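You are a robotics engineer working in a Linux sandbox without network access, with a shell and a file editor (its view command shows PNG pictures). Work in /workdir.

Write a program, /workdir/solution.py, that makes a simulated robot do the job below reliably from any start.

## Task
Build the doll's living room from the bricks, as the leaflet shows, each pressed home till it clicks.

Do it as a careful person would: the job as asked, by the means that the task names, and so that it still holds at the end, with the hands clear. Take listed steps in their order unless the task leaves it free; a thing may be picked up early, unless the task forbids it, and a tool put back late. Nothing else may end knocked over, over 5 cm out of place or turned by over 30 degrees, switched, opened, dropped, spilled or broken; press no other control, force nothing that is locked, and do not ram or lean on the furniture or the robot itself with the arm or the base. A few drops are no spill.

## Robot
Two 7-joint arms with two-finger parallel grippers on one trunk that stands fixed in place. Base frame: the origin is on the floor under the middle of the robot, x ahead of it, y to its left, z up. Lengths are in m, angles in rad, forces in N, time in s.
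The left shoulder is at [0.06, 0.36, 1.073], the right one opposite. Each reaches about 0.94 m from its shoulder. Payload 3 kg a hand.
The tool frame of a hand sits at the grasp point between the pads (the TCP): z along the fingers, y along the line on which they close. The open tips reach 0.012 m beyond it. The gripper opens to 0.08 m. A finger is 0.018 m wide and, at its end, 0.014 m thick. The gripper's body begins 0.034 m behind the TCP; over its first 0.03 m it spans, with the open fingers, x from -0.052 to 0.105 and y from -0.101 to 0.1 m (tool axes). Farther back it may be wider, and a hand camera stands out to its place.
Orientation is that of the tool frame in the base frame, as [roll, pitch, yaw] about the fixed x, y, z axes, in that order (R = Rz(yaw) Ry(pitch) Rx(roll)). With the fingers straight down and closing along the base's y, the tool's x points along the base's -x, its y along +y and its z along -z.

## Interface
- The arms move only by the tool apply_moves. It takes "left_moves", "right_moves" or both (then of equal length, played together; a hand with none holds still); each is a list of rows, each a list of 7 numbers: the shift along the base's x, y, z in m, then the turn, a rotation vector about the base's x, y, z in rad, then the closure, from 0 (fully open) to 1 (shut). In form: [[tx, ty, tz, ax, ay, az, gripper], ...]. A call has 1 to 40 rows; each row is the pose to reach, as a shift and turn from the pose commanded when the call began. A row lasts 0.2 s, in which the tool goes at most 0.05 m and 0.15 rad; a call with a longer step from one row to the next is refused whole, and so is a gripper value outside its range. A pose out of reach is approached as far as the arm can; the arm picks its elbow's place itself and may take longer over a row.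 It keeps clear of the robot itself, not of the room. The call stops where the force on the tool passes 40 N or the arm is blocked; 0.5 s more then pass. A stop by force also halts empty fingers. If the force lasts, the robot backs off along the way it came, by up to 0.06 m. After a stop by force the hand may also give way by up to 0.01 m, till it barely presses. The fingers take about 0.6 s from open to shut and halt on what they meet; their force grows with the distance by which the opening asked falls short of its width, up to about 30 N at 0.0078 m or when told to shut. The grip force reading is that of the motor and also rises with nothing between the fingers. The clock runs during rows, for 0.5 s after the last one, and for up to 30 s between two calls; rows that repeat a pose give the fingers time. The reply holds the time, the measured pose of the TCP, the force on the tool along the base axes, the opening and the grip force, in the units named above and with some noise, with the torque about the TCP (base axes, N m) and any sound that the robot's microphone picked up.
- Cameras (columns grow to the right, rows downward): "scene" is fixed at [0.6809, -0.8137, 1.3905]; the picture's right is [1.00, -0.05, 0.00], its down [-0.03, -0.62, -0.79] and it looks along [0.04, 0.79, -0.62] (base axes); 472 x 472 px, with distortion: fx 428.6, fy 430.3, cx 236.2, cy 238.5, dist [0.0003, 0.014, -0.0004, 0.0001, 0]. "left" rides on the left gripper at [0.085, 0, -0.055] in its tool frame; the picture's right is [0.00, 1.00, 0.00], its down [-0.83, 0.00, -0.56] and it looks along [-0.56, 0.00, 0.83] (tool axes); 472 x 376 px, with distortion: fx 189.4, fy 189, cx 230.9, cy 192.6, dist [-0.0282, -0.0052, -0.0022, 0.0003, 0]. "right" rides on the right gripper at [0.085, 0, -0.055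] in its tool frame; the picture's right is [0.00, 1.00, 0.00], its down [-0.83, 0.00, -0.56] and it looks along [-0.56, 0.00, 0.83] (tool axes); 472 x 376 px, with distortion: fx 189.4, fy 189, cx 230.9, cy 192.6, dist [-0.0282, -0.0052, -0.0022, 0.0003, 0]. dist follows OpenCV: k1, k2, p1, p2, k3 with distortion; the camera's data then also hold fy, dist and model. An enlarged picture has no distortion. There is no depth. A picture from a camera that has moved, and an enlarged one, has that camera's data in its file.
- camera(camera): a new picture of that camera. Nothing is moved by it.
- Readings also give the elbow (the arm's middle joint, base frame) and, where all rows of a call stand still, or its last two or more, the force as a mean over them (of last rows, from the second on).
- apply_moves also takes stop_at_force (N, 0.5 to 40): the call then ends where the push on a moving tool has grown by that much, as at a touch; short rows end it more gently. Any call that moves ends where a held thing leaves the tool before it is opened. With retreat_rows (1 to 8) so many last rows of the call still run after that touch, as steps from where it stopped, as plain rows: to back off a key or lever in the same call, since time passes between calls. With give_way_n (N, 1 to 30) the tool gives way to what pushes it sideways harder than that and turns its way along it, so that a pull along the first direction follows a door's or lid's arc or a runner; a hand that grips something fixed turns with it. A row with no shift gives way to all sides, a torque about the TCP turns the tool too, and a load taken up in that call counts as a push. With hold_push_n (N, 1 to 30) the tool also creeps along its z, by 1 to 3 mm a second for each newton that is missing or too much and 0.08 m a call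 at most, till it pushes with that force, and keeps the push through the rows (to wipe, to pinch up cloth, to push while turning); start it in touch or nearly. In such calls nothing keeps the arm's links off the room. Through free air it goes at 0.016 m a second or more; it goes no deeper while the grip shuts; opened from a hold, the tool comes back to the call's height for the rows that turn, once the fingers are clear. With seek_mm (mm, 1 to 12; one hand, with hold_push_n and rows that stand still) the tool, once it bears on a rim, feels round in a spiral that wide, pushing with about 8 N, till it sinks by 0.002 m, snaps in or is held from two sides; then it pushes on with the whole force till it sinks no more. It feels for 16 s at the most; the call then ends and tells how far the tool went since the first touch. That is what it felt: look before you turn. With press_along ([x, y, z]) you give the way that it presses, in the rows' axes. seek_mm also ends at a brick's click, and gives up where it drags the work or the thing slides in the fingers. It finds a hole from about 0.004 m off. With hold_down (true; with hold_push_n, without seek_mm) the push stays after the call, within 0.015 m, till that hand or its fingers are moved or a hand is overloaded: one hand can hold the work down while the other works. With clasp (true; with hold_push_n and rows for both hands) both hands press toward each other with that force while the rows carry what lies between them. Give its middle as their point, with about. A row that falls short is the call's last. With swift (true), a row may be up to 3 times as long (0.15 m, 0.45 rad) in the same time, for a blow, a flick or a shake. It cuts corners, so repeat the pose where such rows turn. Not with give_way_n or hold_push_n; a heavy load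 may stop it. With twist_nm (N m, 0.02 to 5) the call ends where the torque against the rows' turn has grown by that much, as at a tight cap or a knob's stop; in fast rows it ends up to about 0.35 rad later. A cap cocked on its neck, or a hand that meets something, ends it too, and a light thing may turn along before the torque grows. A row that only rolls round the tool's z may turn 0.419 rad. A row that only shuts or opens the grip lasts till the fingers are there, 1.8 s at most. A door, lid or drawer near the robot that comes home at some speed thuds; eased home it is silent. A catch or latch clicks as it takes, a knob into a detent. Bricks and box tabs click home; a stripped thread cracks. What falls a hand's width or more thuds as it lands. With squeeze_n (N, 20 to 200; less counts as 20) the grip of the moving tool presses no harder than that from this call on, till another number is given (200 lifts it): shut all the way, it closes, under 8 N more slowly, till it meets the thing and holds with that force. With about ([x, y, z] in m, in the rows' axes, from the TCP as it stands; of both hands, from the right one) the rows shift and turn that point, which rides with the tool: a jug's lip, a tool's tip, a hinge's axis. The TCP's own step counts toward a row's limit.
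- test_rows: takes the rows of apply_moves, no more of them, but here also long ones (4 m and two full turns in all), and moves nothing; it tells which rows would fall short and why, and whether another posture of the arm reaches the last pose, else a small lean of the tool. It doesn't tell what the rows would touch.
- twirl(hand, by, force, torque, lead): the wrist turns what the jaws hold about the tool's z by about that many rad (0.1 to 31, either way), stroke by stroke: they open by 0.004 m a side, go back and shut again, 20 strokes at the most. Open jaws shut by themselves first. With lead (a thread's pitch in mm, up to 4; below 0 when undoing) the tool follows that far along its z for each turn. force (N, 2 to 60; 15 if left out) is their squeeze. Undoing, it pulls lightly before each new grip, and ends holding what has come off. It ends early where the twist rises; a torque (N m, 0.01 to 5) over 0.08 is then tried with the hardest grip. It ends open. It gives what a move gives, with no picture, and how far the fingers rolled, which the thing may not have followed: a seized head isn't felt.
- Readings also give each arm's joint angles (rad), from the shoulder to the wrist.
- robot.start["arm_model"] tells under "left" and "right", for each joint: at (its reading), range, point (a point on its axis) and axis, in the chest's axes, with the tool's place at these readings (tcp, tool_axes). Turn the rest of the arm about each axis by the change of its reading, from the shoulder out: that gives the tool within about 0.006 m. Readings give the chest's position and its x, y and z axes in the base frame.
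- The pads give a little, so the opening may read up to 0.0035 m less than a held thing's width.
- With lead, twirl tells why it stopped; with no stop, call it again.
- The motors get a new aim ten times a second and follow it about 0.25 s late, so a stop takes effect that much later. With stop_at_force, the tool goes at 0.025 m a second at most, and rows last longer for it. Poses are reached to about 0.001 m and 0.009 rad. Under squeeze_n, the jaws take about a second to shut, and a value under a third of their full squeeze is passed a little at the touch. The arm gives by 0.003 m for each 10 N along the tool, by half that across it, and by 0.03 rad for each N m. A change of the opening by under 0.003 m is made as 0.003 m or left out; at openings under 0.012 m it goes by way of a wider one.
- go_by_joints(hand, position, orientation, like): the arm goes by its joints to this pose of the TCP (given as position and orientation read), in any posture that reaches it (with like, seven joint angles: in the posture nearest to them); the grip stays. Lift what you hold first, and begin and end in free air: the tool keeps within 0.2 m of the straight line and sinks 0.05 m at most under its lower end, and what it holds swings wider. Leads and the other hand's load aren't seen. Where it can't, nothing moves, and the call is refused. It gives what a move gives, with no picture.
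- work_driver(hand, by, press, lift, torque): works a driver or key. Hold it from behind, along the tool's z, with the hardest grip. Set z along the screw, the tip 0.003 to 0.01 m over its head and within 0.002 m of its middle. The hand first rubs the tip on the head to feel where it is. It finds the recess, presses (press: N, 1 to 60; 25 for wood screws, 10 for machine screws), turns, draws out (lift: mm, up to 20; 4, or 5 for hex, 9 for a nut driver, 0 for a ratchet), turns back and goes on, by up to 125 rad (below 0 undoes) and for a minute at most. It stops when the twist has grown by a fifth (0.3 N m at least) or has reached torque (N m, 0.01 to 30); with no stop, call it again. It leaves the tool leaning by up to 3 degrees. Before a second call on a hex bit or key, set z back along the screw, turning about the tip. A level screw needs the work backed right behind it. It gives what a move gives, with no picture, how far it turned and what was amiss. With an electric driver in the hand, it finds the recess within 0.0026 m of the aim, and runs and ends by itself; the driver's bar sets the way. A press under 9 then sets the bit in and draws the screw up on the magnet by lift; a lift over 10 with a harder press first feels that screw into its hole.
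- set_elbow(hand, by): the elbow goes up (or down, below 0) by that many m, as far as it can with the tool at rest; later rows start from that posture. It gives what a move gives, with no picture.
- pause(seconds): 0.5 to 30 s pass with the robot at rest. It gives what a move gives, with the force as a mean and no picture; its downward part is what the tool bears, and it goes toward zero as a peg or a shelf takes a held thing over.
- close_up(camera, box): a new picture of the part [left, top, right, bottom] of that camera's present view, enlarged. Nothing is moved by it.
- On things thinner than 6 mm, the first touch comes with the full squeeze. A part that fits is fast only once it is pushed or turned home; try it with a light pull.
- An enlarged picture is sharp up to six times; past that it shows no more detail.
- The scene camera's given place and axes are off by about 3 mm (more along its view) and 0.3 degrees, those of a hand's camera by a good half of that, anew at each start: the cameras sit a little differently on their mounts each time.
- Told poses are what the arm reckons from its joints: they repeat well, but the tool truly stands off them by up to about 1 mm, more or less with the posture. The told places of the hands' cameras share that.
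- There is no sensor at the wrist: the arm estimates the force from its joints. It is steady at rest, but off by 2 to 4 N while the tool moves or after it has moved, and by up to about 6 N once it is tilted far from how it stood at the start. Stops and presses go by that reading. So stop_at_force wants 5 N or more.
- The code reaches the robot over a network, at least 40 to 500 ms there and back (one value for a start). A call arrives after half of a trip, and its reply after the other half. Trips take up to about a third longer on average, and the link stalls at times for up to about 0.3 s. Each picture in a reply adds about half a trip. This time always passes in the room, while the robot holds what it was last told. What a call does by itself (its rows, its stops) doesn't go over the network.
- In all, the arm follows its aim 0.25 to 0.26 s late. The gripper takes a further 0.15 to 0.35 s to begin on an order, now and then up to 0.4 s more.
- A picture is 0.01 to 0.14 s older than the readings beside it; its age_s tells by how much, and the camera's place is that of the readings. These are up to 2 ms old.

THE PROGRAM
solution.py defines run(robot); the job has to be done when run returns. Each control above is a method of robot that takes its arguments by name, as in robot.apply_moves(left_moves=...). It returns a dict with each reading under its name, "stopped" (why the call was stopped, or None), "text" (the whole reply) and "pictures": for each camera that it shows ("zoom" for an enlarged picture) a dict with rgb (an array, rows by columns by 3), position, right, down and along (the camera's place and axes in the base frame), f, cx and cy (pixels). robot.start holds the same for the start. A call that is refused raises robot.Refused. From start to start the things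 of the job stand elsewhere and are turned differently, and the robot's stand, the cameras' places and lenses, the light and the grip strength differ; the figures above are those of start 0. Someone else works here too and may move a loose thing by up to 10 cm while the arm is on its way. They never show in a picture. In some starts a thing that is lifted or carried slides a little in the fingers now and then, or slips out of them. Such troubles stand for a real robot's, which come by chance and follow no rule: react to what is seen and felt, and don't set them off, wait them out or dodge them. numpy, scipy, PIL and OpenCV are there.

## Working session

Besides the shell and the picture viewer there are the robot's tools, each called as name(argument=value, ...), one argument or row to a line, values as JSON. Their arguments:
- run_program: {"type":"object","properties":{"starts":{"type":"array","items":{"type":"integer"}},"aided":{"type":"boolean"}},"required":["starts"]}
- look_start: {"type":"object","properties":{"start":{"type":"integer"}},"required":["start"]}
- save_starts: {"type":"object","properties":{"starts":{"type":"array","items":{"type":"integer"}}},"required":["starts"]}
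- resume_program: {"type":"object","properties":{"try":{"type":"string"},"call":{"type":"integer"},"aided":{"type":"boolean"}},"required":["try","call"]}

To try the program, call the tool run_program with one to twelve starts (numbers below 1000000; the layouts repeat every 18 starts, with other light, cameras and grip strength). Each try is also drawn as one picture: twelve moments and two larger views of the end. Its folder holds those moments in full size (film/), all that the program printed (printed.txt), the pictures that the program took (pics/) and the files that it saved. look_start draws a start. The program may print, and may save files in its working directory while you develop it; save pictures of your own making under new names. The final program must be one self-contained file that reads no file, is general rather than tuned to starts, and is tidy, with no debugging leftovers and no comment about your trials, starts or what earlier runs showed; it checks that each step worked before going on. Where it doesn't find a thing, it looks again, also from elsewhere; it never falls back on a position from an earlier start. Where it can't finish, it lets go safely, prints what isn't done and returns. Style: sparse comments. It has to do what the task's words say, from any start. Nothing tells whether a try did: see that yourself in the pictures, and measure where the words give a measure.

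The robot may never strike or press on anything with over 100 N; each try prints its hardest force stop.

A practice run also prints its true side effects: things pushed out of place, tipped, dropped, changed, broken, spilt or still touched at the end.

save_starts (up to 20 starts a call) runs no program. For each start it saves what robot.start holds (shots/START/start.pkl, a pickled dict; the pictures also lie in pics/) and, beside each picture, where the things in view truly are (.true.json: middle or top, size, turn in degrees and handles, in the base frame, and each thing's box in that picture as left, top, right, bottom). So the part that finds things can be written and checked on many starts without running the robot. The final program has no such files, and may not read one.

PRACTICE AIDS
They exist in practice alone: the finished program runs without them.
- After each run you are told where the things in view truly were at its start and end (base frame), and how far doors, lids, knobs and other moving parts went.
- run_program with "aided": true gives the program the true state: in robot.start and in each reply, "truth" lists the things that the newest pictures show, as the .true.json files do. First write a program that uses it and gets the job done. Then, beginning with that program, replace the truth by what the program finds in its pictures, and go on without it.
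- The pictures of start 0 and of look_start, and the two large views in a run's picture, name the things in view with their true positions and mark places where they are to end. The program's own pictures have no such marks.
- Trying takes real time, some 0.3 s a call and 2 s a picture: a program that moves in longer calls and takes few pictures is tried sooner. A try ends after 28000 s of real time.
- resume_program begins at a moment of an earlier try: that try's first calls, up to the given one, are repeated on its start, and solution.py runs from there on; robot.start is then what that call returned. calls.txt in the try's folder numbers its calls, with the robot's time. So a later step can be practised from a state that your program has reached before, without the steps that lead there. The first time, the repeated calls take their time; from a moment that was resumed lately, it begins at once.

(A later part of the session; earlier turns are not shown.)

View /workdir/v/a.png

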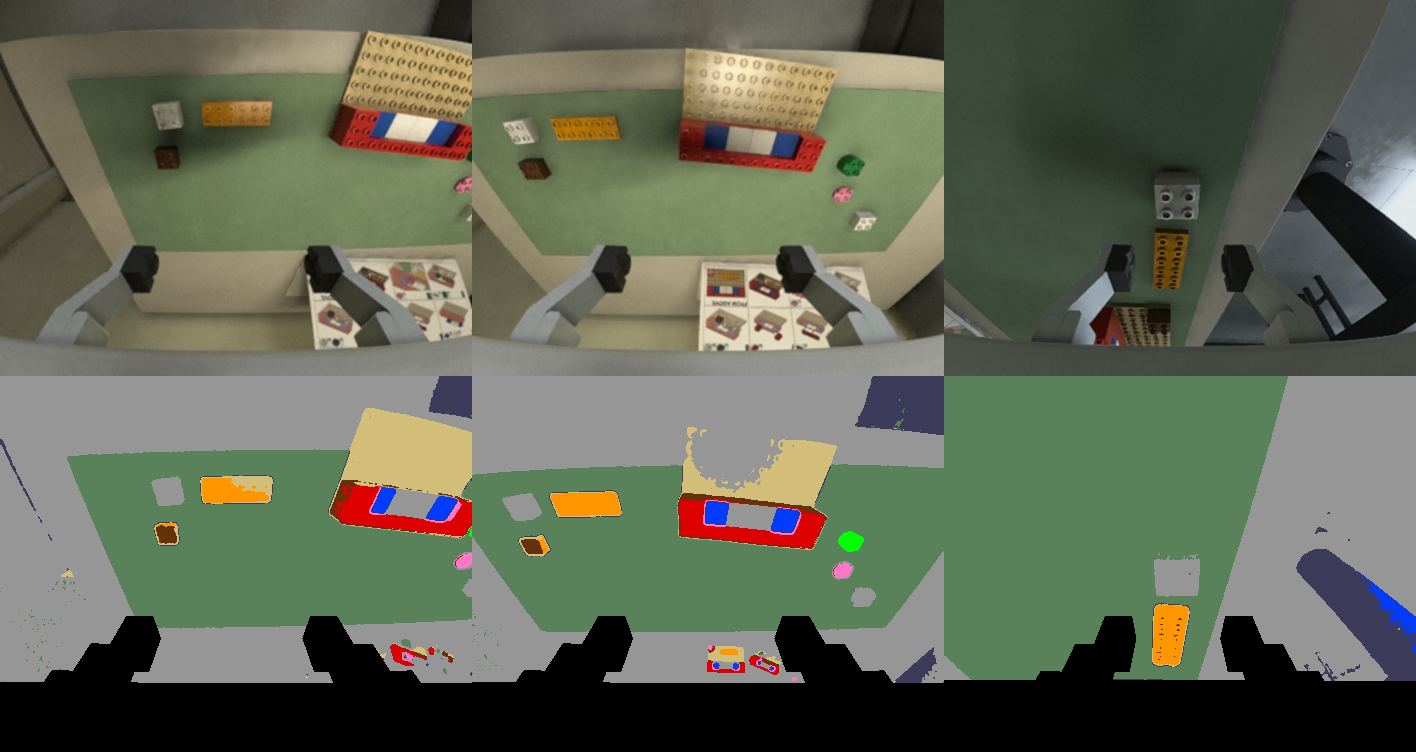

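```bash
cd /workdir && ls && wc -l src/* && cat src/10_geometry.py
```

```text
brief.py
build.sh
dbg.py
debug_tail.py
ed.py
exp_base.py
fix.pkl
lab.py
lay.py
lg.sh
lib.py
mont.py
pics
rp.py
runs
shots
showlog.py
solution.py
src
start0
t1.py
t2.py
t3.py
t4.py
t5.py
t6.py
t7.py
t8.py
t9.py
u.py
v
  155 src/10_geometry.py
  240 src/20_vision.py
  220 src/30_colour.py
  177 src/40_hand.py
  141 src/50_scene.py
  373 src/60_job.py
 1306 total
"""Builds the doll's living room from loose bricks on the studded base plate."""
import itertools
from collections import namedtuple

import cv2
import numpy as np
from scipy import ndimage
from scipy.optimize import least_squares
from scipy.spatial.transform import Rotation

PITCH = 0.016
BRICK, FLAT = 0.0192, 0.0064
STUD_H, STUD_R, HOLE_R = 0.0042, 0.0046, 0.00283
PLAY = 0.00022

Kind = namedtuple("Kind", "name colour nx ny height studs round")
BASE = Kind("base plate", "beige", 8, 12, FLAT, True, False)
SEAT = Kind("red 2x3 brick", "red", 3, 2, BRICK, True, False)
BACK = Kind("red 1x4 brick", "red", 1, 4, BRICK, True, False)
BLUE_TILE = Kind("blue tile", "blue", 2, 2, FLAT, False, False)
WHITE_TILE = Kind("white tile", "white", 2, 2, FLAT, False, False)
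LEG = Kind("white 2x2 brick", "white", 2, 2, BRICK, True, False)
POT = Kind("brown 2x2 brick", "brown", 2, 2, BRICK, True, False)
TOP = Kind("orange 2x6 plate", "orange", 2, 6, FLAT, True, False)
STEM = Kind("green round brick", "green", 2, 2, BRICK, True, True)
FLOWER = Kind("pink round plate", "pink", 2, 2, FLAT, True, True)
LOOSE_KINDS = (SEAT, BACK, BLUE_TILE, WHITE_TILE, LEG, POT, TOP, STEM, FLOWER)

# The leaflet: step, piece, its first row (from the front), its first column (from the left), bricks under it.
LEAFLET = (
    (2, SEAT, 5, 4, 0), (2, SEAT, 5, 6, 0),
    (3, SEAT, 5, 8, 0), (3, SEAT, 5, 2, 0),
    (4, SEAT, 5, 0, 0), (4, SEAT, 5, 10, 0),
    (5, WHITE_TILE, 5, 4, 1), (5, WHITE_TILE, 5, 6, 1), (5, BLUE_TILE, 5, 8, 1), (5, BLUE_TILE, 5, 2, 1),
    (6, BACK, 7, 6, 1), (6, BACK, 7, 2, 1),
    (7, SEAT, 5, 0, 1), (7, SEAT, 5, 10, 1),
    (8, POT, 0, 10, 0), (8, LEG, 1, 6, 0), (8, LEG, 1, 2, 0),
    (9, TOP, 1, 2, 1), (9, STEM, 0, 10, 1),
    (10, FLOWER, 0, 10, 2),
)


def pose(position=(0, 0, 0), turn=(0, 0, 0)):
    T = np.eye(4)
    T[:3, :3] = Rotation.from_rotvec(turn).as_matrix()
    T[:3, 3] = position
    return T


def level(position, yaw=0.0):
    return pose(position, (0, 0, yaw))


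def inverse(T):
    return np.linalg.inv(T)


def carry(T, points):
    return np.asarray(points, float) @ T[:3, :3].T + T[:3, 3]


def shifted(T, by):
    return pose(by) @ T


def turn_of(T):
    return Rotation.from_matrix(T[:3, :3]).as_rotvec()


def yaw_of(T):
    return np.arctan2(T[1, 0] - T[0, 1], T[0, 0] + T[1, 1])


def tilt_of(T):
    return np.arccos(np.clip(T[2, 2], -1, 1))


def wrap(angle, period=2 * np.pi):
    return (angle + period / 2) % period - period / 2


def alike(a, b):
    """Whether two kinds can be mistaken for each other from afar."""
    return (a.colour, a.nx, a.ny) == (b.colour, b.nx, b.ny)


def half_size(kind):
    return np.array([kind.nx, kind.ny]) * PITCH / 2 - PLAY


def full_height(kind):
    return kind.height + STUD_H * kind.studs


def stud_centres(kind):
    if not kind.studs:
        return np.zeros((0, 2))
    grid = itertools.product(np.arange(kind.nx) - (kind.nx - 1) / 2, np.arange(kind.ny) - (kind.ny - 1) / 2)
    return PITCH * np.array(list(grid))


def circle(n):
    a = (np.arange(n) + 0.5) * 2 * np.pi / n
    return np.stack([np.cos(a), np.sin(a)], 1)


def at_height(xy, z):
    return np.column_stack([xy, np.broadcast_to(z, len(xy))])


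def outline(kind):
    if kind.round:
        return circle(24) * half_size(kind)
    return half_size(kind) * [[1, 1], [-1, 1], [-1, -1], [1, -1]]


def hull_points(kind):
    rims = (stud_centres(kind)[:, None] + STUD_R * circle(8)).reshape(-1, 2)
    return np.vstack([at_height(outline(kind), 0), at_height(outline(kind), kind.height),
                      at_height(rims, full_height(kind))])


# A solid is an upright box, or a cylinder of radius half[0], standing on the origin of its frame.
Solid = namedtuple("Solid", "frame half height round")


def solids_of(kind, T, studs=True):
    found = [Solid(T, half_size(kind), kind.height, kind.round)]
    for x, y in stud_centres(kind) if studs else ():
        frame = T.copy()
        frame[:3, 3] = carry(T, (x, y, kind.height))
        found.append(Solid(frame, np.array([STUD_R, STUD_R]), STUD_H, True))
    return found


def hidden(points, eye, solids, shrink=0.0002):
    """Which points lie inside or behind one of the solids."""
    out = np.zeros(len(points), bool)
    for solid in solids:
        R, origin = solid.frame[:3, :3], solid.frame[:3, 3]
        e = (eye - origin) @ R
        d = (points - eye) @ R
        d[np.abs(d) < 1e-9] = 1e-9
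        high = np.append(solid.half - shrink, solid.height - shrink)
        low = np.append(-high[:2], -shrink)
        t0, t1 = (low - e) / d, (high - e) / d
        enter, leave = np.minimum(t0, t1).max(1), np.maximum(t0, t1).min(1)
        if solid.round:
            a, b = (d[:, :2] ** 2).sum(1), d[:, :2] @ e[:2]
            root = np.sqrt(np.maximum(b * b - a * (e[:2] @ e[:2] - high[0] ** 2), 0))
            enter, leave = np.maximum(enter, (-b - root) / a), np.minimum(leave, (-b + root) / a)
        out |= (enter < leave) & (enter < 1) & (leave > 0)
    return out
```

```bash
cd /workdir && cat src/20_vision.py src/30_colour.py
```

```text
class View:
    """A picture with its camera; fix is the measured error of the camera's mount."""

    def __init__(self, picture, fix=np.eye(4)):
        self.rgb = np.ascontiguousarray(picture["rgb"], np.uint8)
        self.size = np.array(self.rgb.shape[1::-1])
        axes = np.array([picture["right"], picture["down"], picture["along"]], float).T
        self.told = pose(picture["position"], Rotation.from_matrix(axes).as_rotvec())
        self.frame = self.told @ fix
        self.eye = self.frame[:3, 3]
        self.focal = np.array([picture["f"], picture.get("fy") or picture["f"]], float)
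        self.centre = np.array([picture["cx"], picture["cy"]], float)
        self.dist = np.zeros(5) if picture.get("dist") is None else np.array(picture["dist"], float)
        self.smooth = cv2.GaussianBlur(self.rgb.astype(np.float32), (0, 0), 0.7)
        light = cv2.GaussianBlur(self.smooth, (0, 0), 8) + 30
        self.gx = cv2.Scharr(self.smooth, cv2.CV_32F, 1, 0) / (32 * light)
        self.gy = cv2.Scharr(self.smooth, cv2.CV_32F, 0, 1) / (32 * light)
        self.grain = float(np.median(np.linalg.norm(self.gx, axis=2))) + 0.002

    def project(self, points):
        c = (np.asarray(points, float) - self.eye) @ self.frame[:3, :3]
        depth = np.maximum(c[..., 2], 1e-3)
        x, y = c[..., 0] / depth, c[..., 1] / depth
        if self.dist.any():
            k1, k2, p1, p2, k3 = self.dist
            r = np.minimum(x * x + y * y, 3.2)
            s = 1 + r * (k1 + r * (k2 + r * k3))
            x, y = x * s + 2 * p1 * x * y + p2 * (r + 2 * x * x), y * s + p1 * (r + 2 * y * y) + 2 * p2 * x * y
        return np.stack([x, y], -1) * self.focal + self.centre

    def inside(self, uv, margin=3):
        return ((uv >= margin) & (uv < self.size - 1 - margin)).all(-1)

    def pixel_size(self, point):
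        return (np.asarray(point) - self.eye) @ self.frame[:3, 2] / self.focal[0]


def sample(image, uv):
    uv = np.asarray(uv, np.float32)
    return cv2.remap(image, uv[..., 0], uv[..., 1], cv2.INTER_LINEAR, borderMode=cv2.BORDER_REPLICATE)


def edge_rows(kind, eye, step):
    """Rows of point, tangent and weight along the edges of a piece that show from eye, in its own frame."""
    rows = []

    def line(a, b, weight):
        n = max(int(np.linalg.norm(b - a) / step), 2)
        s = (np.arange(n) + 0.5)[:, None] / n
        rows.append(np.column_stack([a + s * (b - a), np.tile((b - a) / np.linalg.norm(b - a), (n, 1)),
                                     np.full(n, weight)]))

    def ring(centre, radius, z, near, far):
        u = circle(max(int(2 * np.pi * radius / step), 10))
        facing = u @ (eye[:2] - centre) > radius
        rows.append(np.column_stack([at_height(centre + radius * u, z), -u[:, 1], u[:, 0], 0 * u[:, 0],
                                     np.where(facing, near, far)]))

    def flanks(centre, radius, z0, z1, weight):
        d = eye[:2] - centre
        if np.linalg.norm(d) > 3 * radius:
            for side in (-1, 1):
                a = np.arctan2(d[1], d[0]) + side * np.arccos(radius / np.linalg.norm(d))
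                p = centre + radius * np.array([np.cos(a), np.sin(a)])
                line(np.append(p, z0), np.append(p, z1), weight)

    h = kind.height
    if kind.round:
        radius = half_size(kind)[0]
        ring(np.zeros(2), radius, h, 0.6, 1)
        ring(np.zeros(2), radius, 0, 1, 0)
        flanks(np.zeros(2), radius, 0, h, 1)
    else:
        corners = outline(kind)
        sides = np.roll(corners, -1, 0) - corners
        facing = sides[:, 1] * (eye[0] - corners[:, 0]) - sides[:, 0] * (eye[1] - corners[:, 1]) > 0
        for i, a in enumerate(corners):
            b = a + sides[i]
            line(np.append(a, h), np.append(b, h), 0.6 if facing[i] else 1)
            if facing[i]:
                line(np.append(a, 0), np.append(b, 0), 1)
            if facing[i] != facing[i - 1]:
                line(np.append(a, 0), np.append(a, h), 1)
    for centre in stud_centres(kind):
        ring(centre, HOLE_R, h + STUD_H, 1, 1)
        ring(centre, STUD_R, h + STUD_H, 0, 0.5)
    rows = np.vstack(rows)
    return rows[rows[:, 6] > 0]


class Edges:
    """The visible edges of a rigid group of pieces, given as (kind, frame within the group), at pose T."""

    def __init__(self, view, parts, T, cover=()):
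        self.view = view
        step = max(5 * view.pixel_size(T[:3, 3]), 0.001)
        points, tangents, weights, owners, solids = [], [], [], [], list(cover)
        for i, (kind, frame) in enumerate(parts):
            rows = edge_rows(kind, carry(inverse(T @ frame), view.eye), step)
            points.append(carry(frame, rows[:, :3]))
            tangents.append(rows[:, 3:6] @ frame[:3, :3].T)
            weights.append(rows[:, 6])
            owners.append(np.full(len(rows), i))
            solids += solids_of(kind, T @ frame)
        points = np.vstack(points)
        world = carry(T, points)
        keep = view.inside(view.project(world), 6)
        keep[keep] = ~hidden(world[keep], view.eye, solids)
        self.points, self.tangents = points[keep], np.vstack(tangents)[keep]
        self.weights, self.owners = np.concatenate(weights)[keep], np.concatenate(owners)[keep]

    def in_picture(self, T):
        uv = self.view.project(carry(T, self.points))
        along = self.view.project(carry(T, self.points + 1e-4 * self.tangents)) - uv
        along /= np.linalg.norm(along, axis=1, keepdims=True) + 1e-12
        return uv, along[:, ::-1] * [1, -1]

    def offsets(self, T, reach):
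        """For each point, how far along its normal the picture's edge lies, and how plain that edge is."""
        uv, normal = self.in_picture(T)
        s = np.arange(-np.ceil(2 * reach) - 2, np.ceil(2 * reach) + 3) / 2
        across, lengthwise = 0, 0
        for slide in (-1.5, 0, 1.5):
            at = (uv + slide * normal[:, ::-1] * [1, -1])[:, None] + s[None, :, None] * normal[:, None]
            gx, gy = sample(self.view.gx, at), sample(self.view.gy, at)
            across = across + (gx * normal[:, 0, None, None] + gy * normal[:, 1, None, None]) / 3
            lengthwise = lengthwise + (gy * normal[:, 0, None, None] - gx * normal[:, 1, None, None]) / 3
        g, other = np.linalg.norm(across, axis=2), np.linalg.norm(lengthwise, axis=2)
        mid = g[:, 1:-1]
        peak = (mid >= g[:, :-2]) & (mid > g[:, 2:]) & (mid > 1.5 * other[:, 1:-1])
        best = np.argmax(peak * mid * np.exp(-0.5 * (s[1:-1] / (0.6 * reach)) ** 2), 1) + 1
        i = np.arange(len(uv))
        before, top, after = g[i, best - 1], g[i, best], g[i, best + 1]
        offset = s[best] + 0.25 * np.clip((after - before) / np.maximum(2 * top - before - after, 1e-9), -1, 1)
        plain = np.clip((top / self.view.grain - 1.2) / 2.5, 0, 1) * peak[i, best - 1] * self.view.inside(uv)
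        return uv, normal, offset, plain

    def agreement(self, T):
        _, _, offset, plain = self.offsets(T, 2)
        return self.weights * plain * (np.abs(offset) < 1.3)

    def score(self, T):
        if len(self.points) < 12:
            return 0.0
        return self.agreement(T).sum() / self.weights.sum()

    def search(self, T, moves):
        """The best of the poses T @ move, each also shifted over a grid; moves is (turns, shifts)."""
        view = self.view
        turns, shifts = moves
        if not hasattr(view, "ridges"):
            view.ridges = ridge_maps(view)
        pick = np.linspace(0, len(self.points) - 1, min(len(self.points), 700)).astype(int)
        best = (-1, T)
        for turn in turns:
            turned = T @ turn
            _, normal = self.in_picture(turned)
            way = np.round(np.arctan2(normal[pick, 1], normal[pick, 0]) * 8 / np.pi).astype(int) % 8
            uv = view.project(carry(turned, self.points[pick])[None] + (shifts @ T[:3, :3].T)[:, None])
            uv = np.clip(np.round(uv).astype(int), 0, view.size - 1)
            total = view.ridges[way[None], uv[..., 1], uv[..., 0]] @ self.weights[pick]
            if total.max() > best[0]:
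                best = (total.max(), shifted(turned, T[:3, :3] @ shifts[total.argmax()]))
        return best[1]

    def refine(self, T, prior, sigma, reaches=(3, 2.5, 2, 1.5, 1.5)):
        """Least squares on the edges; sigma holds how far (x, y, z, roll, pitch, yaw) may stray from prior."""
        stiffness = 1 / np.asarray(sigma, float) ** 2
        for reach in reaches:
            uv, normal, offset, plain = self.offsets(T, reach)
            J = np.column_stack([
                ((self.view.project(carry(T @ pose(d[:3], d[3:]), self.points)) - uv) * normal).sum(1) / 1e-5
                for d in 1e-5 * np.eye(6)])
            away = inverse(prior) @ T
            away = np.append(away[:3, 3], turn_of(away))
            d = np.zeros(6)
            for _ in range(4):
                w = self.weights * plain / (1 + ((offset - J @ d) / (0.4 * reach)) ** 2) ** 2 * 0.5
                d = np.linalg.solve(J.T @ (w[:, None] * J) + np.diag(stiffness), J.T @ (w * offset) - stiffness * away)
            T = T @ pose(d[:3], d[3:])
        return T


def ridge_maps(view):
    """For eight directions, how near each pixel is to an edge that faces that way."""
    maps = []
    for a in np.arange(8) * np.pi / 8:
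        across = np.linalg.norm(view.gx * np.cos(a) + view.gy * np.sin(a), axis=2)
        along = np.linalg.norm(view.gy * np.cos(a) - view.gx * np.sin(a), axis=2)
        edge = np.maximum(across - 0.7 * along - view.grain, 0).astype(np.float32)
        edge = edge / (edge + 4 * view.grain)
        edge = cv2.GaussianBlur(edge, (0, 0), 1.0) - 0.5 * cv2.GaussianBlur(edge, (0, 0), 5)
        edge[[0, -1]] = edge[:, [0, -1]] = 0
        maps.append(edge)
    return np.array(maps)


def spread(limit, step):
    n = int(np.ceil(limit / step))
    return np.arange(-n, n + 1) * limit / max(n, 1)


def grid(limits, step):
    return np.array(list(itertools.product(*(spread(limit, step) for limit in limits))))


def fit(view, parts, guess, sigma, shift=(0, 0, 0), yaw=0.0, roll=0.0, cover=()):
    """Pose of the parts near guess and the share of their edges found; shift, yaw and roll bound the search."""
    edges = Edges(view, parts, guess, cover)
    if len(edges.points) < 12:
        return guess, 0.0
    step = 2 * view.pixel_size(guess[:3, 3])
    swing = step / np.sqrt((edges.points ** 2).sum(1).mean())
    turns = [pose(turn=(r, 0, y)) for r in spread(roll, swing) for y in spread(yaw, swing)]
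    T = edges.search(guess, (turns, grid(shift, step)))
    for _ in range(2):
        edges = Edges(view, parts, T, cover)
        if len(edges.points) < 12:
            return guess, 0.0
        T = edges.refine(T, guess, sigma)
    return T, edges.score(T)


def solve_mount(cameras, sightings, top):
    """Error of a hand camera's mount, from the plate as seen (in the camera's frame) from several told poses.

    top is the height of the plate's underside as the fingers felt it.
    """
    first = cameras[0] @ sightings[0]

    def misfit(q):
        fix, plate = pose(q[:3], q[3:6]), first @ pose(q[6:9], q[9:])
        errors = [inverse(plate) @ camera @ fix @ seen for camera, seen in zip(cameras, sightings)]
        return np.concatenate([q[:3] / 0.003, q[3:6] / 0.004, [(plate[2, 3] - top) / 5e-5], plate[2, :2] / 0.002]
                              + [np.append(e[:3, 3] / 2e-4, turn_of(e) / 0.001) for e in errors])

    found = least_squares(misfit, np.zeros(12), x_scale=0.001)
    return pose(found.x[:3], found.x[3:6]), float(np.abs(found.fun[9:]).max())


COLOURS = ("unseen", "other", "mat", "grey", "white", "beige", "red", "blue", "brown", "orange", "green", "pink")
CODE = {name: i for i, name in enumerate(COLOURS)}
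MAT_RGB = np.array([0.83, 1.0, 0.82], np.float32)
CELL = 0.001

# A loose piece; rest turns its own frame into the way it lies, and T is level, on the mat under its middle.
Piece = namedtuple("Piece", "kind T rest")
UPRIGHT = np.eye(4)


def mat_colour(view):
    pixels = view.smooth[::2, ::2].reshape(-1, 3) + 1
    red, blue = pixels[:, 0] / pixels[:, 1], pixels[:, 2] / pixels[:, 1]
    green = (red > 0.62) & (red < 0.945) & (blue > 0.55) & (blue < 0.91) & (pixels[:, 1] > 25)
    return np.median(pixels[green], 0) if green.mean() > 0.02 else None


def colour_map(view, balance):
    """The colour of each pixel by name; balance is how this camera shows the mat."""
    hue, sat, val = cv2.split(cv2.cvtColor((view.smooth + 1) / balance * MAT_RGB, cv2.COLOR_RGB2HSV))
    hue = (hue + 70) % 360 - 70
    mat = (hue > 80) & (hue < 150) & (sat > 0.115)
    val /= np.median(val[mat]) if mat.mean() > 0.02 else np.median(val)
    warm = (hue > 11.5) & (hue < 58)
    rules = (
        ("green", (hue > 117) & (hue < 165) & (sat > 0.41)),
        ("mat", mat),
        ("blue", (hue > 195) & (hue < 255) & (sat > 0.25)),
        ("pink", (hue < -13) & (sat > 0.17)),
        ("red", (hue <= 11.5) & (sat > 0.22)),
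        ("brown", warm & (hue < 31.5) & (sat > 0.24) & (val < 1.15)),
        ("orange", warm & (sat > 0.56)),
        ("beige", warm & (sat > 0.2)),
        ("grey", (sat < 0.2) & (val > 0.35)),
    )
    return np.select([hit for _, hit in rules], [CODE[name] for name, _ in rules], CODE["other"]).astype(np.uint8), val


def paint(canvas, corners, value):
    cv2.fillConvexPoly(canvas, cv2.convexHull(np.round(corners * 16).astype(np.int32)), value, shift=4)


def solid_corners(solid):
    return carry(solid.frame, np.array(list(itertools.product((-1, 1), (-1, 1), (0, 1)))) * [*solid.half, solid.height])


def back_to_front(parts, T, eye):
    return sorted(parts, key=lambda p: (round(p[1][2, 3], 3), -np.linalg.norm((T @ p[1])[:2, 3] - eye[:2])))


def seen_colours(view, balance, cover):
    colours, light = colour_map(view, balance)
    for solid in cover:
        paint(colours, view.project(solid_corners(solid)), CODE["unseen"])
    return colours, light


def colour_misfit(view, colours, parts, T):
    """Share of the model's outline that the picture's colours contradict; it tells a fit that is a stud off."""
    expected = np.zeros_like(colours)
    for kind, frame in back_to_front(parts, T, view.eye):
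        paint(expected, view.project(carry(T @ frame, hull_points(kind))), CODE[kind.colour])
    rim = np.ones((5, 5), np.uint8)
    within, around = cv2.erode(expected, rim) > 0, cv2.dilate(expected, rim) > 0
    wrong = (within & (colours == CODE["mat"])) | (~around & (colours == CODE["beige"]))
    wrong = cv2.morphologyEx(wrong.astype(np.uint8), cv2.MORPH_OPEN, rim) > 0
    near = ndimage.distance_transform_edt(~around) < 1.2 * PITCH / view.pixel_size(T[:3, 3])
    return (wrong & near).sum() / max((within & (colours != CODE["unseen"])).sum(), 1)


class Plan:
    """A picture's colours laid onto the plane of the mat, in cells of a millimetre."""

    def __init__(self, view, colours, light, floor, mat=None):
        self.eye, self.floor = view.eye, floor
        ahead = view.frame[:3, :3] @ [*((view.size * [0.5, 0.4] - view.centre) / view.focal), 1]
        middle = self.eye + ahead * (floor - self.eye[2]) / ahead[2]
        span = min(0.4, 0.9 * view.size[0] * view.pixel_size(middle))
        self.origin = middle[:2] - span
        cells = np.moveaxis(np.indices((int(2 * span / CELL),) * 2), 0, -1)
        xy = self.origin + CELL * cells
        uv = view.project(np.concatenate([xy, np.full_like(xy[..., :1], floor)], -1)).astype(np.float32)
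        self.colours = cv2.remap(colours, uv[..., 0], uv[..., 1], cv2.INTER_NEAREST)
        self.colours[~view.inside(uv, 1)] = CODE["unseen"]
        self.light = sample(light, uv)
        self.blind = cv2.dilate((self.colours == CODE["unseen"]).astype(np.uint8), np.ones((3, 3)), borderValue=1) > 0
        self.mark_white(self.mat_outline() if mat is None else mat)

    def cells(self, xy):
        return ((np.asarray(xy) - self.origin) / CELL)[..., ::-1]

    def cast(self, points):
        return self.cells((self.eye + (points - self.eye) * (self.floor - self.eye[2]) / (points[:, 2:] - self.eye[2]))[:, :2])

    def mat_outline(self):
        mask = cv2.morphologyEx((self.colours == CODE["mat"]).astype(np.uint8), cv2.MORPH_OPEN, np.ones((7, 7)))
        contours = cv2.findContours(mask, cv2.RETR_EXTERNAL, cv2.CHAIN_APPROX_SIMPLE)[0]
        if not contours:
            return np.zeros((0, 2))
        return self.origin + CELL * cv2.convexHull(max(contours, key=cv2.contourArea))[:, 0, ::-1]

    def mark_white(self, mat):
        """Grey is a white piece on the mat; off it, only where it is brighter than the table around."""
        on_mat = np.zeros_like(self.colours)
        if len(mat):
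            paint(on_mat, self.cells(mat), 1)
        self.on_mat = cv2.erode(on_mat, np.ones((9, 9))) > 0
        light = np.clip(self.light * 100, 0, 255).astype(np.uint8)
        bright = light > 1.2 * cv2.medianBlur(light, 81)
        self.colours[(self.colours == CODE["grey"]) & (self.on_mat | bright)] = CODE["white"]

    def sees(self, xy, margin):
        col, row = np.round(self.cells(xy)).astype(int)
        m = int(margin / CELL)
        return min(row, col) >= m and max(row, col) < len(self.blind) - m and \
            not self.blind[row - m:row + m + 1, col - m:col + m + 1].any()

    def erase(self, parts, T):
        """Takes out what is built. Beige that is then left beside orange is glare on the orange piece."""
        for kind, frame in parts:
            gone = np.zeros_like(self.colours)
            paint(gone, self.cast(carry(T @ frame, hull_points(kind))), 1)
            self.colours[(cv2.dilate(gone, np.ones((7, 7))) > 0) & (self.colours == CODE[kind.colour])] = CODE["other"]
        orange = self.colours == CODE["orange"]
        glare = self.on_mat & (self.colours == CODE["beige"])
        self.colours[ndimage.binary_propagation(orange, mask=orange | glare)] = CODE["orange"]

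    def blobs(self, colour, least):
        mask = (self.colours == CODE[colour]).astype(np.uint8)
        mask = cv2.morphologyEx(cv2.morphologyEx(mask, cv2.MORPH_CLOSE, np.ones((3, 3))), cv2.MORPH_OPEN, np.ones((5, 5)))
        marks, count = ndimage.label(mask)
        for i, box in enumerate(ndimage.find_objects(marks), 1):
            if (marks[box] == i).sum() * CELL ** 2 > least:
                blob = np.zeros(mask.shape, bool)
                blob[box] = ndimage.binary_fill_holes(marks[box] == i)
                yield blob

    def template(self, parts, T, radius):
        """The parts at T as they would show, in a square that has T's place in its middle."""
        canvas = np.zeros((2 * radius + 1,) * 2, np.uint8)
        casts = [(kind, self.cast(carry(T @ frame, hull_points(kind)))) for kind, frame in back_to_front(parts, T, self.eye)]
        middle = np.round(np.mean([c.mean(0) for _, c in casts[:1]], 0))
        for kind, corners in casts:
            paint(canvas, corners - middle + radius, CODE[kind.colour])
        return canvas, middle

    def match(self, blob, kind, rest):
        """Best level pose of one piece within a blob, the cells of the blob it covers, and its own size in cells."""
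        rows, cols = np.nonzero(blob)
        radius = int(np.linalg.norm(half_size(kind)) / CELL) + 30
        corner = np.array([cols.min(), rows.min()])
        patch = np.pad(blob[rows.min():rows.max() + 1, cols.min():cols.max() + 1], radius).astype(np.float32)
        height = carry(rest, hull_points(kind))[:, 2].max() / 2
        ground = np.append(self.origin + CELL * np.array([rows.mean(), cols.mean()]), self.floor)
        place = ground + (self.eye - ground) * [1, 1, 0] * height / (self.eye[2] - self.floor)
        period = 180 if kind.nx != kind.ny else 1 if kind.round else 90
        best = (-np.inf,)
        for yaw in np.radians(np.arange(0, period if rest is UPRIGHT else 360, 5)):
            canvas, middle = self.template([(kind, rest)], level(place, yaw), radius)
            _, shared, _, at = cv2.minMaxLoc(cv2.matchTemplate(patch, (canvas > 0).astype(np.float32), cv2.TM_CCORR))
            size = (canvas > 0).sum()
            if 2 * shared - size > best[0]:
                shift = CELL * (corner + at - middle)[::-1] * (1 - height / (self.eye[2] - self.floor))
                best = (2 * shared - size, level(place + [*shift, 0], yaw), shared, size)
        return best[1:]

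    def pieces(self, kinds=LOOSE_KINDS):
        found = []
        for colour in dict.fromkeys(kind.colour for kind in kinds):
            for blob in self.blobs(colour, 3.5e-4):
                if not (blob & self.blind).any() and blob.sum() * CELL ** 2 < 0.012:
                    found += self.explain(blob, [kind for kind in LOOSE_KINDS if kind.colour == colour])
        return found

    def explain(self, blob, kinds):
        """The pieces that make up one blob; those that touch are taken out of it one by one."""
        found = []
        while blob.sum() * CELL ** 2 > 3.5e-4 and len(found) < 5:
            tries = [(kind, UPRIGHT, *self.match(blob, kind, UPRIGHT)) for kind in kinds]
            kind, rest, T, shared, size = max(tries, key=lambda t: 2 * t[3] - t[4])
            if shared < 0.6 * size:
                break
            found.append(Piece(kind, T, rest))
            taken = np.zeros(blob.shape, np.uint8)
            paint(taken, self.cast(carry(T @ rest, hull_points(kind))), 1)
            blob = cv2.morphologyEx((blob & (taken == 0)).astype(np.uint8), cv2.MORPH_OPEN, np.ones((7, 7))) > 0
        return found

    def bare_plate(self):
        """Pose of the empty plate, its height taken from how large it shows."""
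        for blob in sorted(self.blobs("beige", 0.012), key=np.sum, reverse=True):
            (col, row), (a, b), angle = cv2.minAreaRect(np.argwhere(blob)[:, ::-1].astype(np.float32))
            if (blob & self.blind).any() or blob.sum() < 0.85 * a * b or abs(max(a, b) / min(a, b) - 1.5) > 0.15:
                continue
            scale = np.sqrt(4 * np.prod(half_size(BASE) + 0.001) / (a * b)) / CELL
            top = self.eye + scale * (np.append(self.origin + CELL * np.array([row, col]), self.floor) - self.eye)
            return level(top - [0, 0, FLAT], wrap(-np.radians(angle + 90 * (a < b)), np.pi))
        return None

    def model(self, parts):
        """Pose of the plate with what is built on it, and the share of it that the colours bear out."""
        coarse = self.colours[::2, ::2]
        beige = ndimage.uniform_filter((coarse == CODE["beige"]).astype(np.float32), 40)
        spot = np.array(np.unravel_index(beige.argmax(), beige.shape))
        place = np.append(self.origin + 2 * CELL * spot, self.floor)
        patch = np.pad(coarse, 120)[spot[0]:spot[0] + 241, spot[1]:spot[1] + 241]
        best = (-np.inf, None)
        for yaw in np.radians(np.arange(-90, 90 if len(parts) == 1 else 270, 2.5)):
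            canvas, middle = self.template(parts, level(place, yaw), 150)
            canvas = canvas[::2, ::2]
            total = sum(cv2.matchTemplate((patch == code) - (patch == CODE["mat"]).astype(np.float32),
                                          (canvas == code).astype(np.float32), cv2.TM_CCORR)
                        for code in np.unique(canvas[canvas > 0]))
            _, shared, _, at = cv2.minMaxLoc(total / (canvas > 0).sum())
            if shared > best[0]:
                shift = CELL * (2 * (spot + np.array(at)[::-1] - 45) - middle[::-1])
                best = (shared, level(place + [*shift, 0], yaw))
        return best[1], best[0]
```

```bash
cd /workdir && cat src/40_hand.py src/50_scene.py
```

```text
TIP = 0.012
FULL_GAP = 0.08
LENS_AT = (0.085, 0, -0.055)
GIVE_UP, GIVE_OUT = 0.00064, 0.00013
DOWN = pose(turn=(0, np.pi, 0))


class Setback(Exception):
    """A step went wrong and has to be tried anew."""


def hand_solids(tool, gap):
    """The fingers and the underside of the gripper's body."""
    fingers = [Solid(tool @ pose((0, side * (gap + inner + outer) / 2, z)), np.array([half, (outer - inner) / 2]), length, False)
               for side in (-1, 1) for inner, outer, z, length, half in
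               ((0.0003, 0.014, -0.007, 0.019, 0.009), (0.008, 0.022, -0.02, 0.015, 0.01), (0.014, 0.03, -0.04, 0.022, 0.011))]
    return fingers + [Solid(tool @ pose((-0.01, 0, -0.064)), np.array([0.04, 0.1]), 0.03, False)]


def hand_points(tool, gap):
    faces = [carry(s.frame, at_height(grid(s.half, 0.005), s.height)) for s in hand_solids(tool, gap)[:-1]]
    body = at_height(grid((0.0785, 0.101), 0.008) + [0.0265, 0], -0.034)
    return np.vstack(faces + [carry(tool, body)])


def clearance(points, solids, floor):
    """Least distance of points, brought straight down to where they are, from the solids and the floor."""
    least = 4 * (points[:, 2].min() - floor)
    for solid in solids:
        p = (points - solid.frame[:3, 3]) @ solid.frame[:3, :3]
        beside = np.linalg.norm(p[:, :2], axis=1) - solid.half[0] if solid.round else (np.abs(p[:, :2]) - solid.half).max(1)
        least = min(least, np.maximum(beside, p[:, 2] - solid.height).min())
    return least


def raised(T, height):
    return shifted(T, (0, 0, max(height - T[2, 3], 0)))


class Hand:
    """One arm with its gripper and camera."""

    def __init__(self, robot, name):
        self.robot, self.name = robot, name
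        self.side = 1 if name == "left" else -1
        self.shoulder = np.array(robot.start["chest position"]) + [0.06, 0.36 * self.side, 0]
        self.clicks = 0
        self.skew = np.zeros(3)
        self.read(robot.start)
        self.aim, self.gap = self.pose, FULL_GAP
        self.lens = View(robot.start["pictures"][name])
        self.mount = pose(LENS_AT, turn_of(inverse(self.pose) @ self.lens.told))
        self.fix = np.eye(4)
        self.balance = mat_colour(self.lens)
        self.load = None

    def listen(self, reply):
        self.clicks += sum(line.count("click") for line in reply["text"].splitlines() if line.startswith("heard"))

    def read(self, reply):
        self.listen(reply)
        turn = Rotation.from_euler("xyz", reply[self.name + "_orientation"]).as_rotvec()
        self.pose = pose(reply[self.name + "_position"] + self.skew, turn)
        self.force = np.array(reply[self.name + "_contact_force"])
        self.opening = reply[self.name + "_opening"]

    def here(self):
        """The measured place with the turn last asked for; chasing the measured turn makes the wrist hunt."""
        return pose(self.pose[:3, 3], turn_of(self.aim))

    def mid_heading(self, T):
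        """The heading at which the last joint is in the middle of its range."""
        x, y = T[:2, 3] - self.shoulder[:2]
        return np.arctan2(y, x) - self.side * np.pi / 4

    def heading(self, T):
        return self.mid_heading(T) + wrap(yaw_of(T @ DOWN) - self.mid_heading(T))

    def slack(self, T):
        """How much farther the arm could stretch at this pose."""
        along = T[:3, 2]
        out = T[:3, 3] - 0.207 * along - self.shoulder
        across = out - (out @ along) * along
        return 0.707 - np.linalg.norm(out - 0.088 * across / np.linalg.norm(across))

    def reaches(self, T):
        return self.slack(T) > 0 and abs(self.heading(T) - self.mid_heading(T)) < 2.75

    def within_reach(self, T):
        back = np.append(self.shoulder[:2] - T[:2, 3], 0)
        return shifted(T, back / np.linalg.norm(back) * max(-1.1 * self.slack(T), 0))

    def path(self, goal, step):
        ends = np.array([[*T[:3, 3], self.heading(T), *turn_of(level((0, 0, 0), -self.heading(T)) @ T @ DOWN)]
                         for T in (self.aim, goal)])
        way = ends[1] - ends[0]
        need = max(np.linalg.norm(way[:3]) / step, (abs(way[3]) + np.linalg.norm(way[4:])) / 0.14)
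        count = int(need) + (3 if need > 1 else 1)
        pace = np.minimum(np.minimum(np.arange(count), np.arange(count)[::-1]) + 1, 2.5)
        return [level(q[:3], q[3]) @ pose(turn=q[4:]) @ DOWN for q in ends[0] + np.outer(pace.cumsum() / pace.sum(), way)]

    def play(self, poses, **options):
        rows = [[*(T[:3, 3] - self.aim[:3, 3]), *turn_of(T @ inverse(self.aim)), 1 - self.gap / FULL_GAP] for T in poses]
        reply = self.robot.apply_moves(**{self.name + "_moves": np.array(rows).tolist()}, **options)
        self.read(reply)
        self.aim = poses[-1]
        return reply["stopped"]

    def move(self, goal, step=0.04, **options):
        """Goes straight to goal; false if a touch that was asked for ended the move."""
        poses = self.path(goal, step)
        turning = np.linalg.norm(turn_of(goal @ inverse(self.aim))) > 0.02
        stopped = None
        while poses and not stopped:
            stopped, poses = self.play(poses[:20], **options), poses[20:]
        self.aim = self.pose if stopped and turning else self.here()
        if stopped and not ("stop_at_force" in options and "asked" in stopped):
            raise Setback(stopped)
        return not stopped

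    def rise(self, height):
        if self.pose[2, 3] < height - 0.005:
            self.move(raised(self.aim, height), 0.02)

    def travel(self, goal, height):
        """Goes to goal, keeping at least this high on the way across."""
        self.rise(height)
        self.move(raised(goal, height))
        if goal[2, 3] < height - 0.003:
            self.move(goal, 0.02)

    def feel(self, goal):
        """Goes slowly toward goal; true if something was touched before."""
        return not self.move(goal, 0.005, stop_at_force=7)

    def nudge(self, shift, yaw=0.0, step=0.002):
        self.move(level(self.aim[:3, 3] + shift, yaw) @ pose(turn=turn_of(self.aim)), step)

    def set_gap(self, gap):
        self.gap = min(gap, FULL_GAP)
        self.play([self.aim] * 3)
        self.aim = self.here()

    def press(self, lead, most=35.0):
        """Pushes down harder and harder till it clicks, then eases off. lead is the free way before the touch."""
        clicks, rest, start = self.clicks, self.force[2], self.aim
        out = start[:2, 3] - self.shoulder[:2]
        give = np.append(GIVE_OUT * out / np.linalg.norm(out), GIVE_UP)
        self.play(self.path(shifted(start, (0, 0, -lead)), 0.002))
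        while self.clicks == clicks and start[2, 3] - self.aim[2, 3] < 0.04:
            missing = most - (self.force[2] - rest)
            if missing < 2 or self.play(self.path(shifted(self.aim, -min(missing, 8) * give), 0.002)):
                break
        self.move(self.here(), 0.004)
        return self.clicks > clicks

    def look(self, point=None, half=0.06):
        """A picture, enlarged to this half width around point if one is given."""
        if point is None:
            reply = self.robot.camera(camera=self.name)
        else:
            seen = carry(self.lens.told @ inverse(self.pose @ self.mount), point)
            size = self.lens.size * min(half / self.lens.pixel_size(seen) / self.lens.size[0], 0.5)
            middle = np.clip(self.lens.project(seen), size, self.lens.size - size)
            reply = self.robot.close_up(camera=self.name, box=[int(v) for v in (*(middle - size), *(middle + size))])
        self.listen(reply)
        view = View(reply["pictures"][self.name if point is None else "zoom"], self.fix)
        tool = view.told @ inverse(self.mount)
        self.skew = self.skew + tool[:3, 3] - self.pose[:3, 3]
        self.pose = tool
        self.aim = self.here()
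        return view

    def cover(self):
        return hand_solids(self.pose, self.opening)


TABLE_GUESS = 0.75
LOOK_OUTS = ((0.72, 0.26), (0.7, 0.08), (0.72, 0.44), (0.56, 0.26), (0.8, 0.3))
ON_MAT = (0.01, 0.01, 0.001, 0.003, 0.003, 0.3)
FREE = (0.01, 0.01, 0.01, 0.02, 0.02, 0.1)
IN_GRIP = (0.002, 0.005, 0.005, 0.004, 0.004, 0.05)
SLID = (0.002, 0.01, 0.01, 0.3, 0.01, 0.05)


def apart(A, B):
    return np.linalg.norm(A[:2, 3] - B[:2, 3])


def alone(kind):
    return [(kind, np.eye(4))]


def block(kind, T):
    return Solid(T, half_size(kind), full_height(kind), kind.round)


class Scene:
    """What is known of the mat, the model on its plate and the loose pieces."""

    def __init__(self):
        self.floor = TABLE_GUESS
        self.plate = None
        self.parts = alone(BASE)
        self.loose = []
        self.mat = np.zeros((0, 2))

    def on_floor(self, T):
        return level((*T[:2, 3], self.floor), yaw_of(T))

    def top(self):
        return self.floor + max([BRICK + STUD_H] + [frame[2, 3] + full_height(kind) for kind, frame in self.parts])

    def built(self, plate=None):
        return [block(kind, (self.plate if plate is None else plate) @ frame) for kind, frame in self.parts]

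    def lying(self, but=None):
        return [block(piece.kind, piece.T) for piece in self.loose if piece is not but]

    def inset(self, xy):
        """How far a point lies inside the mat's edge."""
        return cv2.pointPolygonTest(self.mat.astype(np.float32), (float(xy[0]), float(xy[1])), True)

    def cover(self, hand):
        return hand.cover() + (solids_of(hand.load.kind, hand.pose @ hand.load.T) if hand.load else [])

    def colours(self, hand, view):
        if hand.balance is None:
            hand.balance = mat_colour(view)
        return seen_colours(view, 100 * MAT_RGB if hand.balance is None else hand.balance, self.cover(hand))

    def plan(self, hand, view):
        return Plan(view, *self.colours(hand, view), self.floor, self.mat if len(self.mat) else None)

    def track_plate(self, hand, view, guess, sigma=ON_MAT, shift=0.007, yaw=0.05):
        """Finds the plate near guess; false if the picture's edges or colours don't bear that out."""
        rise = 0.004 * (sigma is FREE)
        T, score = fit(view, self.parts, self.on_floor(guess), sigma, (shift, shift, rise), yaw, cover=self.cover(hand))
        if score < 0.6 or colour_misfit(view, self.colours(hand, view)[0], self.parts, T) > 0.02:
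            return False
        self.plate = T
        return True

    def spot_plate(self, hand, view):
        """Finds the plate anywhere in a wide picture."""
        plan = self.plan(hand, view)
        if self.plate is None:
            guess = plan.bare_plate()
            if guess is None:
                return False
            self.floor = guess[2, 3]
            return self.track_plate(hand, view, guess, FREE)
        guess, share = plan.model(self.parts)
        return share > 0.3 and self.track_plate(hand, view, guess, FREE)

    def see_plate(self, hand, view):
        return (self.plate is not None and self.track_plate(hand, view, self.plate)) or self.spot_plate(hand, view)

    def identify(self, hand, view, piece):
        """The piece as its edges show it, and how well they do."""
        tries = []
        for kind in LOOSE_KINDS:
            if alike(kind, piece.kind):
                yaw = np.pi / 4 if kind.nx == kind.ny else 0.3
                T, score = fit(view, alone(kind), piece.T, ON_MAT, (0.008, 0.008, 0), yaw, cover=hand.cover())
                tries.append((Piece(kind, T, piece.rest), score))
        return max(tries, key=lambda t: (t[1] - 0.35) * (3 if t[0].kind.studs else 1) + 0.3 * (t[0].kind == piece.kind))

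    def scan(self, hand, view):
        """Brings the list of loose pieces up to date from a wide picture; returns those seen sharply."""
        plan = self.plan(hand, view)
        plan.erase(self.parts, self.plate)
        seen, sharp = [], []
        for coarse in plan.pieces():
            piece, score = self.identify(hand, view, coarse)
            if score > 0.75 or self.inset(coarse.T[:2, 3]) > 0 or coarse.kind.colour != "white":
                seen.append(piece if score > 0.4 else coarse)
                sharp += [piece] * int(score > 0.6)
        kept = [old for old in self.loose if not plan.sees(old.T[:2, 3], np.linalg.norm(half_size(old.kind)) + 0.015)
                and all(apart(old.T, new.T) > 0.02 for new in seen)]
        self.loose = seen + kept
        return sharp

    def widen_mat(self, hand, view):
        seen = Plan(view, *self.colours(hand, view), self.floor).mat_outline()
        if len(seen):
            self.mat = cv2.convexHull(np.vstack([self.mat, seen]).astype(np.float32))[:, 0].astype(float)

    def see_load(self, hand, view):
        """Measures how the held piece sits in the fingers; false if it isn't seen there."""
        kind = hand.load.kind
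        cover = hand.cover() + self.built()
        guess = hand.pose @ hand.load.T
        T, score = fit(view, alone(kind), guess, SLID, (0.001, 0.003, 0.002), 0.02, cover=cover)
        if score < 0.75:
            wide = fit(view, alone(kind), guess, SLID, (0.001, 0.012, 0.01), roll=0.45, cover=cover)
            T, score = max((T, score), wide, key=lambda t: t[1])
        if abs(turn_of(inverse(guess) @ T)[0]) < 0.03:
            T, score = fit(view, alone(kind), level(T[:3, 3]) @ pose(turn=turn_of(guess)), IN_GRIP, cover=cover)
        if score < 0.55:
            return False
        hand.load = hand.load._replace(T=inverse(hand.pose) @ T)
        return True

    def see_seat(self, hand, kind, frame):
        """The pose, relative to its seat, of a piece that has been let go there; None if it isn't seen."""
        seat = self.plate @ frame
        view = hand.look(carry(seat, (0, 0, kind.height / 2)), 0.075)
        T, score = fit(view, self.parts, self.on_floor(self.plate), ON_MAT, (0.005, 0.005, 0), 0.04,
                       cover=hand.cover() + solids_of(kind, seat))
        if score < 0.6:
            return None
        self.plate, seat = T, T @ frame
        T, score = fit(view, alone(kind), seat, (0.002, 0.002, 0.004, 0.05, 0.05, 0.05), (0.006, 0.006, 0.005), 0.05,
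                       cover=hand.cover() + self.built())
        return inverse(seat) @ T if score > 0.55 else None
```

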